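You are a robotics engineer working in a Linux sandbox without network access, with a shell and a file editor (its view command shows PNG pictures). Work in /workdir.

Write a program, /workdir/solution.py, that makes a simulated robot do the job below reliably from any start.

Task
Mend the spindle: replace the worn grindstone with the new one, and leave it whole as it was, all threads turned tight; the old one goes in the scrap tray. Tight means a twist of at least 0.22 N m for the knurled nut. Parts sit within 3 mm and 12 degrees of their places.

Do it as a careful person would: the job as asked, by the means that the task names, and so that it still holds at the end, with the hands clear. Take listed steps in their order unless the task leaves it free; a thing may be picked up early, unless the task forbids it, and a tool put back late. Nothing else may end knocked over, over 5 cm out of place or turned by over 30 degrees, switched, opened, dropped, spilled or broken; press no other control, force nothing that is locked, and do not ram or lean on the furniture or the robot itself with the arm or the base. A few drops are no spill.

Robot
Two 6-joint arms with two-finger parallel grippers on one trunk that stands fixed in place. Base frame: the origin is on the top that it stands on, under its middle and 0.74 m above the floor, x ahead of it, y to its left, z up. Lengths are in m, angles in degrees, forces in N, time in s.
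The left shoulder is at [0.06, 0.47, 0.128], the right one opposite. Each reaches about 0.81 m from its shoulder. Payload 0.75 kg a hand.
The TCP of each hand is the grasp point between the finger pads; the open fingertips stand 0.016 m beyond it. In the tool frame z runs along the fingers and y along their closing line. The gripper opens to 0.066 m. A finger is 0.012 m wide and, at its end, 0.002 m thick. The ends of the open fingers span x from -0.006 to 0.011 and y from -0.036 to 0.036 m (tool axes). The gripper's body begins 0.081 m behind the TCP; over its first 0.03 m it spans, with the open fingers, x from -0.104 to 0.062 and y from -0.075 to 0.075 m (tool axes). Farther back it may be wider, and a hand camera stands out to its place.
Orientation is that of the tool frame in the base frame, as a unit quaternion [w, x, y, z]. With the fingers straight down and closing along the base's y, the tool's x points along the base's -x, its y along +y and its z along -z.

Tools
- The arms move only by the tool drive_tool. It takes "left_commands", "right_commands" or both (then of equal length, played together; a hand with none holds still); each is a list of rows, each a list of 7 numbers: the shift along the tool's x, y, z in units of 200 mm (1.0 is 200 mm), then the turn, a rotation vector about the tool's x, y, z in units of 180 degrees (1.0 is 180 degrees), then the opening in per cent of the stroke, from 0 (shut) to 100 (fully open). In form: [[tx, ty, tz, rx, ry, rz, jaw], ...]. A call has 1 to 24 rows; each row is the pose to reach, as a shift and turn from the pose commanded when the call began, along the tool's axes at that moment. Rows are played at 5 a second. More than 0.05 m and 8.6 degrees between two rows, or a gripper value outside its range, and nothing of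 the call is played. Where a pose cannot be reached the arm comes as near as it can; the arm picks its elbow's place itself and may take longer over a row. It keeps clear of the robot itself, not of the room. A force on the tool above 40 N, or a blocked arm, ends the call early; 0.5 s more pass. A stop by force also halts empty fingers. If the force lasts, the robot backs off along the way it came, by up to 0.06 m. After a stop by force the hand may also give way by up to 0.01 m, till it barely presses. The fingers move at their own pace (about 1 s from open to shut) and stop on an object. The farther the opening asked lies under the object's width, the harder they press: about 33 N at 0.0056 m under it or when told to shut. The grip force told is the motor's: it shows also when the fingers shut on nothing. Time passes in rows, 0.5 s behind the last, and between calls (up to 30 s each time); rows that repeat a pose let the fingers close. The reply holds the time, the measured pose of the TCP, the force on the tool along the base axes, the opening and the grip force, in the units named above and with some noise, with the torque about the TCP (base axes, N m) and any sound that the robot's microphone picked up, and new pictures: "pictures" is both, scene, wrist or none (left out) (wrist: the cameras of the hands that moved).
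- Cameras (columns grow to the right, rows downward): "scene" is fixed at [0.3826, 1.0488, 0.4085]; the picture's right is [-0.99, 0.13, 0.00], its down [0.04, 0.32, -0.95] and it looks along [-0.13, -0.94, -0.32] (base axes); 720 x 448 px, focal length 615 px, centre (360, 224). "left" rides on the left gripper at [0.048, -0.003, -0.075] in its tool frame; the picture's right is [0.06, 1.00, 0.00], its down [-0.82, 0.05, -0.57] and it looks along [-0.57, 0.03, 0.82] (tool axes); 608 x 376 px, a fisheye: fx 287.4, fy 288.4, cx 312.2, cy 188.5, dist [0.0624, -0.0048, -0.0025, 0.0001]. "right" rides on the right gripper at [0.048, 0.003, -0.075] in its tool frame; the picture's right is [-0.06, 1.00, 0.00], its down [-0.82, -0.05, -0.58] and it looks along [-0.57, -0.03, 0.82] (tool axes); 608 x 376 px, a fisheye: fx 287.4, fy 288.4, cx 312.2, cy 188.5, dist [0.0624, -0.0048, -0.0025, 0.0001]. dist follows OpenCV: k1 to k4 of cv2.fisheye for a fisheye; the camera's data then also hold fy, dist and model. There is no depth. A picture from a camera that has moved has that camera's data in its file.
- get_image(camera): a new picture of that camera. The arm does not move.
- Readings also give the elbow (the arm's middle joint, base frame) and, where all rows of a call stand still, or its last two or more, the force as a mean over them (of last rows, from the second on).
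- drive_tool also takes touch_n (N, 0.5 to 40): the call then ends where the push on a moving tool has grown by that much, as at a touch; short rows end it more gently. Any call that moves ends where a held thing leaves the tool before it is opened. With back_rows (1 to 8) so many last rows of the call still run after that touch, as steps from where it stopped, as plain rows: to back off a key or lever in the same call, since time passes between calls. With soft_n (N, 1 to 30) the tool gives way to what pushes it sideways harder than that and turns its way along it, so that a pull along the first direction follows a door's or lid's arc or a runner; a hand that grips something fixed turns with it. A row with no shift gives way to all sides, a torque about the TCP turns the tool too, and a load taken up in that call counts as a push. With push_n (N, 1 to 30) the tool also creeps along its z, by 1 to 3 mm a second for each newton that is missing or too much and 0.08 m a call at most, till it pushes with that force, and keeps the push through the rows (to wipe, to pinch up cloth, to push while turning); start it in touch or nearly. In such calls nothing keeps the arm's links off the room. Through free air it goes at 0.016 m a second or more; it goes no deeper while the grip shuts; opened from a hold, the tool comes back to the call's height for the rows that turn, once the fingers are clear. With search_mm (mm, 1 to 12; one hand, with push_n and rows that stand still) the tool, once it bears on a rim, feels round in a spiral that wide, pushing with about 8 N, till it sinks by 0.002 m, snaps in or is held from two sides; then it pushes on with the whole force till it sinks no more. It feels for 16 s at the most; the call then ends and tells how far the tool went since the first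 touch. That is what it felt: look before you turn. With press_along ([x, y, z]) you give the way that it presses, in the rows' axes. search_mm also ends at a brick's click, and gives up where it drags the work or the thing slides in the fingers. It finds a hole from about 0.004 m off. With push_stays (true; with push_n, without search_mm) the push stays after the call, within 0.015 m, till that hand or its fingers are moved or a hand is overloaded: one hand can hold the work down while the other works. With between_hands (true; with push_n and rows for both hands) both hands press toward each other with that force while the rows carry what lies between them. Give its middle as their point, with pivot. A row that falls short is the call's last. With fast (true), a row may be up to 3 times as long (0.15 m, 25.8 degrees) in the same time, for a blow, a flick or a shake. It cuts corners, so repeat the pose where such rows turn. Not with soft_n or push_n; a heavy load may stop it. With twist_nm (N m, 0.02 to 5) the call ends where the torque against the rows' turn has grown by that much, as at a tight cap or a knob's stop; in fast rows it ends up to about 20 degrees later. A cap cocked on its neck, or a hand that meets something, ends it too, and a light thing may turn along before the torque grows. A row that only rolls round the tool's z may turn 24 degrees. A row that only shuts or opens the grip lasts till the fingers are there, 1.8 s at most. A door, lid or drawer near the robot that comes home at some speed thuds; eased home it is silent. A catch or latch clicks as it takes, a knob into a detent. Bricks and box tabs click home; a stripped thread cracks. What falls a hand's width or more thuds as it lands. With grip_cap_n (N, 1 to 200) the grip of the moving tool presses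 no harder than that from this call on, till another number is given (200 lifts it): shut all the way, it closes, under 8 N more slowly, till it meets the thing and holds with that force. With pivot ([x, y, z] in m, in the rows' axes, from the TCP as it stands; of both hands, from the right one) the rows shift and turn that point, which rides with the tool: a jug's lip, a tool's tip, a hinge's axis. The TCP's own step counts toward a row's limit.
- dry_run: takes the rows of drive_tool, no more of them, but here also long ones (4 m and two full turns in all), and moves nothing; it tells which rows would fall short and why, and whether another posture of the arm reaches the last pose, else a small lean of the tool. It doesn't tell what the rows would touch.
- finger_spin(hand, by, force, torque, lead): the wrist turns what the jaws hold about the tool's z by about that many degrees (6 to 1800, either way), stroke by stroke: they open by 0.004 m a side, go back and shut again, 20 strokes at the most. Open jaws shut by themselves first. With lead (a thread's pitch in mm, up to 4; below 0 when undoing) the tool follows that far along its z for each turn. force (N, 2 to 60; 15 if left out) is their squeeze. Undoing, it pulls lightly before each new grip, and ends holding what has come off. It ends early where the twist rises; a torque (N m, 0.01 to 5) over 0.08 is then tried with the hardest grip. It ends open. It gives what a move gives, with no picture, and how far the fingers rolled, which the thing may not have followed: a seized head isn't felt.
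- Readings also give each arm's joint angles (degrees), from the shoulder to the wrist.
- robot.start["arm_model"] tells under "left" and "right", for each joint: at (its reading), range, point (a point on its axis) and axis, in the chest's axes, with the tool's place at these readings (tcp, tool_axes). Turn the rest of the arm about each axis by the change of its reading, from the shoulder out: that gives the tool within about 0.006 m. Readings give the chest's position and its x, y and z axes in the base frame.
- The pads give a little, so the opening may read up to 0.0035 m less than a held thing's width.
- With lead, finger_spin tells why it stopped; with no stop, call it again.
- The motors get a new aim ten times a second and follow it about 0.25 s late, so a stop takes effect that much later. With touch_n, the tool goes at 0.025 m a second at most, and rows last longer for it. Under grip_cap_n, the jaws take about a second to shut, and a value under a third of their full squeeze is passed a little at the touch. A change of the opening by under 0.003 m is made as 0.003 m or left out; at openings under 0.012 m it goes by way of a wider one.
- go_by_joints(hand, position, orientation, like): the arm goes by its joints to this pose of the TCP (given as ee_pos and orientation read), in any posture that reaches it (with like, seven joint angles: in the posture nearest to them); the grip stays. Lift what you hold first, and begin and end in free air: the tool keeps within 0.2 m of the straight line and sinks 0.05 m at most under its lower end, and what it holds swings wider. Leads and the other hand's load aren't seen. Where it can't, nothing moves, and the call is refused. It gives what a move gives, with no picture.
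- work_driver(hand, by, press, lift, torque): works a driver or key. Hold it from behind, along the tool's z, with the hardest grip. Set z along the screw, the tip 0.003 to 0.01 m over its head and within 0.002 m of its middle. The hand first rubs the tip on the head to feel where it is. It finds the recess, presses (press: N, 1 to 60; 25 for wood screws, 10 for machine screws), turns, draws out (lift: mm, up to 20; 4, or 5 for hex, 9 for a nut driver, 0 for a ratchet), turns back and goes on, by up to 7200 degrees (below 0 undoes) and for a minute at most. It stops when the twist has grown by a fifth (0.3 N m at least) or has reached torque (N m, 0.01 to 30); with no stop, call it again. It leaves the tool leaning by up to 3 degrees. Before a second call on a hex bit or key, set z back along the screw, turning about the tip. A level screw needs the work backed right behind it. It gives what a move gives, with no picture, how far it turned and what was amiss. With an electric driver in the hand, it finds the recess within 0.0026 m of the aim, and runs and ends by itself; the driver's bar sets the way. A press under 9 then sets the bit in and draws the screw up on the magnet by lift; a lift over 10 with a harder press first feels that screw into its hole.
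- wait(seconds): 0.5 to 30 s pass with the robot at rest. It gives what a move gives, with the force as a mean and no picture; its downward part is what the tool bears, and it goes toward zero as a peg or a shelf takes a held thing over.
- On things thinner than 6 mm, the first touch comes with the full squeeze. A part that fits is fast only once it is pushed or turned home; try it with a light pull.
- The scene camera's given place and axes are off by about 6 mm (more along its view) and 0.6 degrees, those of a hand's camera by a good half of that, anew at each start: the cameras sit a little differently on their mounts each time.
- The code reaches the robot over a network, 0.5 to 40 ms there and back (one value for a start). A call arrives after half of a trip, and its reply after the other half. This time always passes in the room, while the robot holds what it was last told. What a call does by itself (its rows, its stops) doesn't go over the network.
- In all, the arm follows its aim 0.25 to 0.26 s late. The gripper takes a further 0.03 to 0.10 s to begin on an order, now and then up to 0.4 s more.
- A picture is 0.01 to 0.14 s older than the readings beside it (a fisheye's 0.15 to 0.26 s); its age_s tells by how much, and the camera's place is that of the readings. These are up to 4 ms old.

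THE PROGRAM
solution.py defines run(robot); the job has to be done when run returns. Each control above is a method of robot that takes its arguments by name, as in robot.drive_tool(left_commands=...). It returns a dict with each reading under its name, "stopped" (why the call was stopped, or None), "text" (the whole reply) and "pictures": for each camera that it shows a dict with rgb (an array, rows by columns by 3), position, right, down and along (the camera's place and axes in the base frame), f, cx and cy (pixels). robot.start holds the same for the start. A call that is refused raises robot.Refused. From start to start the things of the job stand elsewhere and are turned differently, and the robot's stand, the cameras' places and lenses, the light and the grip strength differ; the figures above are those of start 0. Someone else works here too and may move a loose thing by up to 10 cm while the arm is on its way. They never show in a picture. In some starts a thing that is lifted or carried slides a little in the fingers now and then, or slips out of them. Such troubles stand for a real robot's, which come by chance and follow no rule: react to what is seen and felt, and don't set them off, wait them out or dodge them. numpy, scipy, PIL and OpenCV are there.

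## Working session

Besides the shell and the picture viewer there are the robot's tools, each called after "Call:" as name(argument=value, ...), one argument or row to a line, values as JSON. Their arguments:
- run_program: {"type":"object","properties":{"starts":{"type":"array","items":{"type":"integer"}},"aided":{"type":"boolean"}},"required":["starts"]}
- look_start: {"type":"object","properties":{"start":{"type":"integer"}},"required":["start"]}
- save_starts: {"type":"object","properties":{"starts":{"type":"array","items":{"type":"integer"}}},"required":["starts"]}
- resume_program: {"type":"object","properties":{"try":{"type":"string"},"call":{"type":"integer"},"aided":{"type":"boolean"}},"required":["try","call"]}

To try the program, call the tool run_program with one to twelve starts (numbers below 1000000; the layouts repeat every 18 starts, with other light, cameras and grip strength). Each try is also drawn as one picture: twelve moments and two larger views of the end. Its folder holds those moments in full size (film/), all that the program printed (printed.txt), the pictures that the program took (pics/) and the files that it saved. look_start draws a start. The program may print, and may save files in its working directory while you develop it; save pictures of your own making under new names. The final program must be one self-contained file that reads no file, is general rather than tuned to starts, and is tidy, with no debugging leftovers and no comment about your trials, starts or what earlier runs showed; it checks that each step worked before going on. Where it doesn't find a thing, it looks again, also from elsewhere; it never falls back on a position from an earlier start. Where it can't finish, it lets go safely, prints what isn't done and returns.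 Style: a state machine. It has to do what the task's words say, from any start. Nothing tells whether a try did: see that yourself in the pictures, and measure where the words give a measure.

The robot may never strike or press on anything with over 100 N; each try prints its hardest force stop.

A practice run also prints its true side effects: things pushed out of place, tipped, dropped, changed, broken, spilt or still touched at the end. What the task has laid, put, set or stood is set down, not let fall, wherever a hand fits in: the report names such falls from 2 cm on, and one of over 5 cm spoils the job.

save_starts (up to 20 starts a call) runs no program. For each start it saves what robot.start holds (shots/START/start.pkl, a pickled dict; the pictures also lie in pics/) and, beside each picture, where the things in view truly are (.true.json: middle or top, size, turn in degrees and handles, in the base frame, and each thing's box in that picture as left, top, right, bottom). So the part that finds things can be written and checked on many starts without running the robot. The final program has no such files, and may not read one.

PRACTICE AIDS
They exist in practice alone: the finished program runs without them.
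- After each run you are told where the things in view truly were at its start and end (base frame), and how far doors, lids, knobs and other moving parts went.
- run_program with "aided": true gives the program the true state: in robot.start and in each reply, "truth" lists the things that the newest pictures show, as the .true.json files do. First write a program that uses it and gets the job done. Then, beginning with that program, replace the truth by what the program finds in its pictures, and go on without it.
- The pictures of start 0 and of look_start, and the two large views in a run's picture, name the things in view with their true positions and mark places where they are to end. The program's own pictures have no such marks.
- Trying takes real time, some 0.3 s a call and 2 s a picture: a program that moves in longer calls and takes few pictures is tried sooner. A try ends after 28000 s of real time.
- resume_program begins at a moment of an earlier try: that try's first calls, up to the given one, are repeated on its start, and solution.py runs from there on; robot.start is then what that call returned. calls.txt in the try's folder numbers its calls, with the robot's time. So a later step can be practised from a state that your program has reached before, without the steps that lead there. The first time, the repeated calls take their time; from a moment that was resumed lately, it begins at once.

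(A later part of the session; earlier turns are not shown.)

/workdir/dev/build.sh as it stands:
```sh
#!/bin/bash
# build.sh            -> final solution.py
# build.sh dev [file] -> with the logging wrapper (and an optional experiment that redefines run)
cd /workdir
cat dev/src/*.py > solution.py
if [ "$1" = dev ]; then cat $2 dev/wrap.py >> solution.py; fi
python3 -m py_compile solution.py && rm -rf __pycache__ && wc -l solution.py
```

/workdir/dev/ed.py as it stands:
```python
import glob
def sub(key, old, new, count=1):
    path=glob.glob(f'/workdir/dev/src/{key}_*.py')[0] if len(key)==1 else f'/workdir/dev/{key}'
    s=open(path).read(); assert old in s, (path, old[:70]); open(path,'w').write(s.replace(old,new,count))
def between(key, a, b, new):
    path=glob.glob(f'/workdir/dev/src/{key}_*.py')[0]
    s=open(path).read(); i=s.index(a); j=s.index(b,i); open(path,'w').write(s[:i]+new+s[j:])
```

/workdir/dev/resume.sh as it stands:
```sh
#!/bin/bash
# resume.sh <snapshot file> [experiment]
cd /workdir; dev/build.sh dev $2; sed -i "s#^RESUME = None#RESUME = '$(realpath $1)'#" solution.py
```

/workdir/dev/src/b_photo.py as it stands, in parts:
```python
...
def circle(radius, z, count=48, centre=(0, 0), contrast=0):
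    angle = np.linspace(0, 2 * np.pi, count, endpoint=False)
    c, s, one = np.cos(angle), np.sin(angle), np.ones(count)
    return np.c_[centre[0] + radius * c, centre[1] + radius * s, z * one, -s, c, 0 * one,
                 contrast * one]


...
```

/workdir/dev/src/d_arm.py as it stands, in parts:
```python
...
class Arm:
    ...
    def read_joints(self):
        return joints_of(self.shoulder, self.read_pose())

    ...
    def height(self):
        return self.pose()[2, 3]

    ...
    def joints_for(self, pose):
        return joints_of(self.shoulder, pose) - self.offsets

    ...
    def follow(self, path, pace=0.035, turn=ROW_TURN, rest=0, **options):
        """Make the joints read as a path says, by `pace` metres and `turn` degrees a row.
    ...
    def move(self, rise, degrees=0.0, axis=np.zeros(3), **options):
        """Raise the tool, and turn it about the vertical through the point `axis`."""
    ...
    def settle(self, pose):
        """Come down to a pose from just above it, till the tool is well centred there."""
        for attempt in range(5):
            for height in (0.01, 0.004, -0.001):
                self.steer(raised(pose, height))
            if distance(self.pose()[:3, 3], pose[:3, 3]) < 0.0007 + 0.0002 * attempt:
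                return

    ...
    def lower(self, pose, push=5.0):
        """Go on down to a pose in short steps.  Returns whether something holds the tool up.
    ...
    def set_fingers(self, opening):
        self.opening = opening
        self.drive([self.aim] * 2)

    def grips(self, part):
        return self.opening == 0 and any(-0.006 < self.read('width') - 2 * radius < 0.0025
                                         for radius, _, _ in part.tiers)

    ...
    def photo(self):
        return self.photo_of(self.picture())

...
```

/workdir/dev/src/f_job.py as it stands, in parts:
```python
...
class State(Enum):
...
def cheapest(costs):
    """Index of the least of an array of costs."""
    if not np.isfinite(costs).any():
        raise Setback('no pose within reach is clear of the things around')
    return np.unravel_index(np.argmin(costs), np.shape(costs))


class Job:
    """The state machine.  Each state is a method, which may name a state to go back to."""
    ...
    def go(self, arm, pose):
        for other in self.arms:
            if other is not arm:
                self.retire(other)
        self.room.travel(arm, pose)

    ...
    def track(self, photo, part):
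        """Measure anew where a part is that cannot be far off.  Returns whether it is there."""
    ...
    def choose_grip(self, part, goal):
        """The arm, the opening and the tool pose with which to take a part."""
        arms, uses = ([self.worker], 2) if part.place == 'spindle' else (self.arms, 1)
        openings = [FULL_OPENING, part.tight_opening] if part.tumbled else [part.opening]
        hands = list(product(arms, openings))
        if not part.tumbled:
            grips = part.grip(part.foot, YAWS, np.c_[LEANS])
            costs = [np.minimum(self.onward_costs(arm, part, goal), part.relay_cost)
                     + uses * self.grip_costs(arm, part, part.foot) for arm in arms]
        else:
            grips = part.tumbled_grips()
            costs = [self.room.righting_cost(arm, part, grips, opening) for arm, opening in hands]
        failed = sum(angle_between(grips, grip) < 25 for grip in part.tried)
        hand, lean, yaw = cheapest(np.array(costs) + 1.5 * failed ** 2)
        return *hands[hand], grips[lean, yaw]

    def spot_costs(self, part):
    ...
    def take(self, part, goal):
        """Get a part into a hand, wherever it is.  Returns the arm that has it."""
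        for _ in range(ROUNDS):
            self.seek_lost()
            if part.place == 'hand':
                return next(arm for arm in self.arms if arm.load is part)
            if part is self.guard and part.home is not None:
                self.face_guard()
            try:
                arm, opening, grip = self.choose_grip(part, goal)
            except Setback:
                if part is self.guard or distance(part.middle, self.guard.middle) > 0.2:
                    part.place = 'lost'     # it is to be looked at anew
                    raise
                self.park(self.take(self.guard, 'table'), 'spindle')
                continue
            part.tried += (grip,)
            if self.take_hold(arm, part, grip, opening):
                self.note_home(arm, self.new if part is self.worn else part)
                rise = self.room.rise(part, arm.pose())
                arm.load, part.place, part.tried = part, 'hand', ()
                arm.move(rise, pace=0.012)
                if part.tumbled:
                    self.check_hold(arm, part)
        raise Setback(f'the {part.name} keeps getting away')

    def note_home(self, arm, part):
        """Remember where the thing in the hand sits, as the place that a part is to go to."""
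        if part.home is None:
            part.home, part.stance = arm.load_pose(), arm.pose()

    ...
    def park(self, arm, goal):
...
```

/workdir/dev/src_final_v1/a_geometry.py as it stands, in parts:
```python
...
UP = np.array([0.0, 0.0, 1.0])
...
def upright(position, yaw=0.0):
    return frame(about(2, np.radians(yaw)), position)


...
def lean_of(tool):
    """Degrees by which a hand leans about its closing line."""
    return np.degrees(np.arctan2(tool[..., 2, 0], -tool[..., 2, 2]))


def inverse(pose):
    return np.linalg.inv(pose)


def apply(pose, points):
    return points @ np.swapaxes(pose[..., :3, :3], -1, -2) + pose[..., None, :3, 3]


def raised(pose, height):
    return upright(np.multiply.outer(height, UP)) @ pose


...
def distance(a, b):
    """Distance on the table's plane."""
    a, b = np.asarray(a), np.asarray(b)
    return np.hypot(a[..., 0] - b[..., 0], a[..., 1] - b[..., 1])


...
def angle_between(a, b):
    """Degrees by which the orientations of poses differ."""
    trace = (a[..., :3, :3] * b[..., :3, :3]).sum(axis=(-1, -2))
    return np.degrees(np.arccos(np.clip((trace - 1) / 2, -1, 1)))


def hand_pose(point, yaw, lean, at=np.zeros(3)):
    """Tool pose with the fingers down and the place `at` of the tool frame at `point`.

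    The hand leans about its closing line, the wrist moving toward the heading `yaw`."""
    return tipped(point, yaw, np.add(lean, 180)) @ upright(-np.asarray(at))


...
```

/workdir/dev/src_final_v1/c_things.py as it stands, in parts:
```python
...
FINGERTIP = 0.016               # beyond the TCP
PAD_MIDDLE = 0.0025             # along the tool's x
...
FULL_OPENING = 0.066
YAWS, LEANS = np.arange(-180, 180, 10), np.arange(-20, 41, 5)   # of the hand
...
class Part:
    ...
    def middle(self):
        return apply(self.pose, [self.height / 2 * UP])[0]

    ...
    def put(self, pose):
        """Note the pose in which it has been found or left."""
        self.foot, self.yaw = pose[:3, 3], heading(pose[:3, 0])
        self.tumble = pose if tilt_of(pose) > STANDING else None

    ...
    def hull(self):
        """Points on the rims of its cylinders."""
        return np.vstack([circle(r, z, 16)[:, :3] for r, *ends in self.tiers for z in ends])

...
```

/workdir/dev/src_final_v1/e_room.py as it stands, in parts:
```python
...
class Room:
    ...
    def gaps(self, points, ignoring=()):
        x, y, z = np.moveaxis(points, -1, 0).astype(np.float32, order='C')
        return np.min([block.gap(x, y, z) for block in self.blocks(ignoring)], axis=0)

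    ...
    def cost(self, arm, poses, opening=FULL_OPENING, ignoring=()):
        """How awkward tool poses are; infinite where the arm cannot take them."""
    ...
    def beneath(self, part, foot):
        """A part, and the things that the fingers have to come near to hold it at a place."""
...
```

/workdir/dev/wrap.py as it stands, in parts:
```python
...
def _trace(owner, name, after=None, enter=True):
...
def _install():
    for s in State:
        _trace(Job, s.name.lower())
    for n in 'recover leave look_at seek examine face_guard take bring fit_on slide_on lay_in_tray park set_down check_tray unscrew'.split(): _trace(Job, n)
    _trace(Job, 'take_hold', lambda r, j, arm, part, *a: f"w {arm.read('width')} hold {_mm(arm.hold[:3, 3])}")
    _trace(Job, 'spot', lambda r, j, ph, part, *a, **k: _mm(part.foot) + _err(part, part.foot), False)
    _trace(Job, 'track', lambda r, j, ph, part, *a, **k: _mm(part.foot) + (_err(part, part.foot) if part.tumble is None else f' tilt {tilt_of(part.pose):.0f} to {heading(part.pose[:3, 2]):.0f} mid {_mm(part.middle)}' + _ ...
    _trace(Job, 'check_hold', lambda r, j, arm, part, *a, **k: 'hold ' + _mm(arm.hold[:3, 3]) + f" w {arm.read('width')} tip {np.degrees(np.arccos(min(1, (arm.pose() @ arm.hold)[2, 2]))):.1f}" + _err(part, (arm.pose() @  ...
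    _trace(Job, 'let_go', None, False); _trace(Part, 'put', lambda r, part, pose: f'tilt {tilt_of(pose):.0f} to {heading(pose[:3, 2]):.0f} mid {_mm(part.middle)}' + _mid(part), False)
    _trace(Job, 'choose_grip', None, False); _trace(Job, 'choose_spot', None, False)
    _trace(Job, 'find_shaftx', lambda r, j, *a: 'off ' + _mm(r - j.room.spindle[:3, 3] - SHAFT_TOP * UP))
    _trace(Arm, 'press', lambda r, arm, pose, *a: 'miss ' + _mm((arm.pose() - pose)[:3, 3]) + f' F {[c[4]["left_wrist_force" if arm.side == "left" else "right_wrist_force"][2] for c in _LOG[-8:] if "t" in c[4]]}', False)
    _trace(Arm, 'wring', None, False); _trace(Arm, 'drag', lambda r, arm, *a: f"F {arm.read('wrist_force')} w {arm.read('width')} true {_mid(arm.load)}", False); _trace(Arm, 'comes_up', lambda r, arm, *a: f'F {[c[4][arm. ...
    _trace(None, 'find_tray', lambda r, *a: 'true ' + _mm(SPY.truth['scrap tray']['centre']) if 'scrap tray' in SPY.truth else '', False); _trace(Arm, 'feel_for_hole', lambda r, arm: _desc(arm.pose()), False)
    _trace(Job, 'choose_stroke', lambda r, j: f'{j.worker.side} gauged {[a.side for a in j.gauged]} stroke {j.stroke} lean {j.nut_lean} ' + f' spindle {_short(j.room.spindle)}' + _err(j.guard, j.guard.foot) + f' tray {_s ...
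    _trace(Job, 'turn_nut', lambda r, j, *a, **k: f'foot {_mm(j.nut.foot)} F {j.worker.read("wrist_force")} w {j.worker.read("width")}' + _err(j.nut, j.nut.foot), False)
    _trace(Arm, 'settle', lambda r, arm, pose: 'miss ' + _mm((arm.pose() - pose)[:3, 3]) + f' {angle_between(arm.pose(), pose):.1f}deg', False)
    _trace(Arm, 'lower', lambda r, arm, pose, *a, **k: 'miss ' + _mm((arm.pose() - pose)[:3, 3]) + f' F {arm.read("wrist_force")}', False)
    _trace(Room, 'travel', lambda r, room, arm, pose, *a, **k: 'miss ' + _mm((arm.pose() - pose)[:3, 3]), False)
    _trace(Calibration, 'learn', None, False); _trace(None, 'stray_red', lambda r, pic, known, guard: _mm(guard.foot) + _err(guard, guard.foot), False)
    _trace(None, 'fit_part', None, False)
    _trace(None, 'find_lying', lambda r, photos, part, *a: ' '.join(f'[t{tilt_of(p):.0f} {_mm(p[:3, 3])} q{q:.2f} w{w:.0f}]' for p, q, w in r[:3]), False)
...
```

```bash
cd /workdir/dev && python3 - <<'E'
from ed import *
sub('f','''        """The arm, the opening and the tool pose with which to take a part."""''','''        """The least cost of taking a part, and the arm, the opening and the tool pose for it."""''')
sub('f','''        failed = sum(angle_between(grips, grip) < 25 for grip in part.tried)
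        hand, lean, yaw = cheapest(np.array(costs) + 1.5 * failed ** 2)
        return *hands[hand], grips[lean, yaw]
''','''        costs = np.add(costs, 1.5 * sum(angle_between(grips, g) < 25 for g in part.tried) ** 2)
        hand, lean, yaw = np.unravel_index(np.argmin(costs), costs.shape)
        return costs.min(), *hands[hand], grips[lean, yaw]

    def choose_rake(self, part, goal):
        """The arm, the tool pose and the shift that draw a part to where a grip fits."""
        room, pose, ignoring = self.room, part.pose, self.room.beneath(part, part.middle)
        touch = apply(pose, [min(part.height / 2, 0.025) * UP])[0]
        tips = hand_pose(touch, YAWS, np.c_[np.arange(-30, 56, 5)], [PAD_MIDDLE, 0, FINGERTIP])
        shifts = np.vstack([circle(length, 0, 16)[:, :3] for length in (0.04, 0.08, 0.14)])
        costs = np.full((len(shifts), 2, *tips.shape[:2]), np.inf)
        for k, shift in enumerate(shifts):
            way = upright(np.outer(np.linspace(0, 1, 5), shift))
            gap = room.gaps(apply(way[1:] @ pose, part.hull()), [part]).min()
            if gap > -0.015:
                part.put(way[-1] @ pose)
                later = self.choose_grip(part, goal)[0] + 10 * np.linalg.norm(shift)
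                part.put(pose)
                costs[k] = [room.cost(arm, way[::2, None, None] @ tips, 0, ignoring).sum(axis=0)
                            for arm in self.arms]
                costs[k] += later + (lean_of(tips) / 25) ** 2 + 500 * max(0.005 - gap, 0)
        shift, arm, lean, yaw = cheapest(costs)
        return self.arms[arm], tips[lean, yaw], shifts[shift]
''')
sub('f','''            try:
                arm, opening, grip = self.choose_grip(part, goal)
            except Setback:
                if part is self.guard or distance(part.middle, self.guard.middle) > 0.2:
                    part.place = 'lost'     # it is to be looked at anew
                    raise
                self.park(self.take(self.guard, 'table'), 'spindle')
                continue
            part.tried += (grip,)
''','''            cost, arm, opening, grip = self.choose_grip(part, goal)
            if cost == np.inf:
                if part is not self.guard and distance(part.middle, self.guard.middle) < 0.17:
                    self.park(self.take(self.guard, 'table'), 'spindle')
                else:
                    self.rake(part, goal)
                continue
            part.tried += (grip,)
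''')
sub('f','''    def note_home(self, arm, part):''','''    def rake(self, part, goal):
        """Draw a part out of a tight place, with the shut fingers in its bore or on its wall."""
        try:
            arm, tips, shift = self.choose_rake(part, goal)
            in_part = inverse(part.pose) @ tips
            self.go(arm, raised(tips, part.radius + 0.025))
            self.track(arm.photo(), part)
            tips = part.pose @ in_part
            arm.set_fingers(0)
            arm.settle(raised(tips, part.radius + 0.01))
            arm.lower(raised(tips, -part.middle[2] - 0.01))
            way = np.outer(np.linspace(0, 1, 8), shift) - 0.007 * UP
            arm.follow(arm.joints_for(upright(way) @ arm.pose()), pace=0.006, rest=1)
            part.put(upright(shift) @ part.pose)
            arm.move(tips[2, 3] + part.radius + 0.025 - arm.height(), pace=0.012)
        finally:
            part.place = 'lost'     # it is to be looked at anew

    def note_home(self, arm, part):''')
sub('wrap.py',"""    _trace(Job, 'choose_grip', None, False);""","""    _trace(Job, 'rake'); _trace(Job, 'choose_rake', None, False); _trace(Job, 'choose_grip', None, False);""")
E
cut -c1-60 ../runs/051_start1014/calls.txt | sed -n 50,60p; cat ../runs/051_start1014/printed.txt | cut -c1-150; ls ../runs/052_start1014/*.pkl | head -20; cat x10.py | head -30
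```

```text
50 71.0 s drive_tool
51 71.0 s get_image
52 73.6 s drive_tool
53 74.5 s drive_tool
54 76.3 s drive_tool
55 78.0 s drive_tool
56 78.0 s get_image
57 80.1 s drive_tool
58 80.1 s get_image
59 84.7 s drive_tool
60 84.7 s get_image
Trouble while trying to take off the guard: the left arm did not get there: stopped in row 8 (left hand): the held thing left the tool; the commanded 
Trouble while trying to take off the guard: no pose within reach is clear of the things around
Trouble while trying to take off the guard: no pose within reach is clear of the things around
Trouble while trying to take off the guard: no pose within reach is clear of the things around
Trouble while trying to take off the guard: no pose within reach is clear of the things around
Trouble while trying to take off the guard: no pose within reach is clear of the things around
Not done: take off the guard; unscrew the nut; take off the flange; put the worn stone in the scrap tray; fit the new stone; fit the flange; start the
../runs/052_start1014/log.pkl
../runs/052_start1014/snap_0_survey.pkl
../runs/052_start1014/snap_219_flange_off.pkl
../runs/052_start1014/snap_22_gauge.pkl
../runs/052_start1014/snap_247_worn_out.pkl
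../runs/052_start1014/snap_29_guard_off.pkl
../runs/052_start1014/snap_345_new_in.pkl
../runs/052_start1014/snap_393_flange_on.pkl
../runs/052_start1014/snap_434_nut_on.pkl
../runs/052_start1014/snap_468_nut_down.pkl
../runs/052_start1014/snap_575_nut_tight.pkl
../runs/052_start1014/snap_57_nut_off.pkl
../runs/052_start1014/snap_591_guard_on.pkl
../runs/052_start1014/snap_659_check.pkl
../runs/052_start1014/snap_663_leave.pkl
../runs/052_start1014/start.pkl


# experiment: the parked guard is believed 8 cm off; a force stop is faked with a load in hand
_strayed, _hold, _X = Job.guard_has_strayed, Job.check_hold, {}
def _rng(job):
    if 'rng' not in _X:
        _X['rng'] = np.random.default_rng(int(job.robot.start['pictures']['scene']['rgb'].sum()))
        _X['k'], _X['m'], _X['n'], _X['h'] = _X['rng'].integers(1, 8), _X['rng'].integers(4, 18), 0, 0
    return _X['rng']
def _guard_has_strayed(self):
    rng = _rng(self); _X['n'] += 1
    if _X['n'] == _X['k']:
        a = rng.uniform(0, 6.28); self.guard.foot = self.guard.foot + 0.09 * np.array([np.cos(a), np.sin(a), 0])
        self.known_red = red_patches(self.robot.start['pictures']['scene']); print('INJECT shift', a)
    return _strayed(self)
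def _check_hold(self, arm, part):
    _rng(self); photo = _hold(self, arm, part)
    if arm.load:
        _X['h'] += 2
        if _X['h'] in (_X['m'], _X['m'] + 1):
            arm.reading = dict(arm.reading, stopped='the force on the tool passed its limit'); print('INJECT force')
            raise Setback('injected force stop')
    return photo
Job.guard_has_strayed, Job.check_hold = _guard_has_strayed, _check_hold
```

```bash
cd /workdir && cat > dev/x11.py <<'E'


# experiment: go on from another try's moment, the guard dropped; stop when it is parked
_job_run = Job.run
def _resumed(job):
    for arm in job.arms:
        arm.reading = SPY.start; arm.aim = arm.read_joints(); arm.slack = np.zeros(6); arm.opening = FULL_OPENING
    g = job.guard; arm = job.worker
    g.home, g.stance = g.pose, g.grip(g.foot, 0, 10)
    g.place, g.foot = 'lost', np.array([0.06, 0.17, 0])
    job.nut_off = lambda: State.DONE
    _job_run(job)
Job.run = _resumed
E
dev/resume.sh runs/052_start1014/snap_29_guard_off.pkl dev/x11.py
```

```text
2317 solution.py
```

Call:
resume_program(
  try="runs/051_start1014",
  call=55,
  aided=true,
)

```text
start 1014: the program ran to its end; ended at 78 s after 0 calls; force stops 0; side effects: none; picture: runs/057_start1014/film.png
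truly, at the start (base frame, m): new grindstone middle [0.189, 0.289, 0.013], turned 136.0 degrees; clamp flange middle [0.15, 0.1, 0.093], turned 90.0 degrees; wheel guard middle [0.15, 0.1, 0.08], turned 90.0 degrees; worn grindstone middle [0.15, 0.1, 0.074], turned 90.0 degrees; scrap tray top [0.16, -0.2, 0.004], turned 90.0 degrees; scrap tray middle [0.16, -0.2, 0.011], turned 90.0 degrees
truly, at the end (base frame, m): new grindstone middle [0.189, 0.289, 0.013], turned 136.0 degrees; clamp flange middle [0.15, 0.1, 0.093], turned 90.0 degrees; knurled nut middle [0.15, 0.1, 0.107], turned 90.0 degrees; wheel guard middle [0.047, 0.169, 0.037], turned 153.0 degrees; worn grindstone middle [0.15, 0.1, 0.074], turned 90.0 degrees; scrap tray top [0.16, -0.2, 0.004], turned 90.0 degrees; scrap tray middle [0.16, -0.2, 0.011], turned 90.0 degrees; leaflet middle [-0.169, 0.065, 0.133], turned 89.0 degrees
~~~~^^^^^
  File "solution.py", line 1434, in run
    self.state = getattr(self, state.name.lower())() or order[order.index(state) + 1]
                 ~~~~~~~~~~~~~~~~~~~~~~~~~~~~~~~~~^^
  File "solution.py", line 2261, in traced
    if _DEPTH[0] == 0 and owner is Job: _snap(a[0], name)
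                                        ~~~~~^^^^^^^^^^^^
  File "solution.py", line 2279, in _snap
    with open(f'snap_{SPY.n}_{name}.pkl', 'wb') as f: _Pk(f).dump(job)
                                                      ~~~~~~~~~~~^^^^^
AttributeError: Can't get local object '_resumed.<locals>.<lambda>'

calls 29 t 78.0 real 0 from 23:36:17 cpu 2
```

```bash
cd /workdir && sed -i 's/    job.nut_off = lambda: State.DONE/    Job.nut_off = lambda job: State.DONE/' dev/x11.py && dev/resume.sh runs/052_start1014/snap_29_guard_off.pkl dev/x11.py
```

```text
2317 solution.py
```

Call:
resume_program(
  try="runs/051_start1014",
  call=55,
  aided=true,
)

```text
start 1014: the program ran to its end; ended at 623 s after 177 calls; force stops 1, the hardest at 47 N; side effects: wh guard is still touched; picture: runs/058_start1014/film.png
truly, at the start (base frame, m): new grindstone middle [0.189, 0.289, 0.013], turned 136.0 degrees; clamp flange middle [0.15, 0.1, 0.093], turned 90.0 degrees; wheel guard middle [0.15, 0.1, 0.08], turned 90.0 degrees; worn grindstone middle [0.15, 0.1, 0.074], turned 90.0 degrees; scrap tray top [0.16, -0.2, 0.004], turned 90.0 degrees; scrap tray middle [0.16, -0.2, 0.011], turned 90.0 degrees
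truly, at the end (base frame, m): new grindstone middle [0.189, 0.289, 0.013], turned 136.0 degrees; clamp flange middle [0.15, 0.1, 0.093], turned 90.0 degrees; knurled nut middle [0.15, 0.1, 0.107], turned 81.0 degrees; wheel guard middle [0.318, 0.415, 0.279], turned -88.0 degrees; worn grindstone middle [0.15, 0.1, 0.074], turned 90.0 degrees; scrap tray top [0.16, -0.2, 0.004], turned 90.0 degrees; scrap tray middle [0.16, -0.2, 0.011], turned 90.0 degrees
99 Trouble while trying to take off the guard: the left arm did not get there: stopped in row 4 (left hand): the force on the tool passed its limit at 47 N (the readings are from after the stop); the commanded pose is now the measured one
121 Trouble while trying to take off the guard: the left arm did not get there: out of reach
145 Trouble while trying to take off the guard: the left arm did not get there: out of reach
165 Trouble while trying to take off the guard: the left arm did not get there: out of reach
185 Trouble while trying to take off the guard: the left arm did not get there: out of reach
205 Trouble while trying to take off the guard: the left arm did not get there: out of reach
205 Not done: take off the guard; unscrew the nut; take off the flange; put the worn stone in the scrap tray; fit the new stone; fit the flange; start the nut on its thread; run the nut down; tighten the nut; fit the guard; check that all is in place
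calls 206 t 623.1 real 966 from 23:36:54 cpu 335
```

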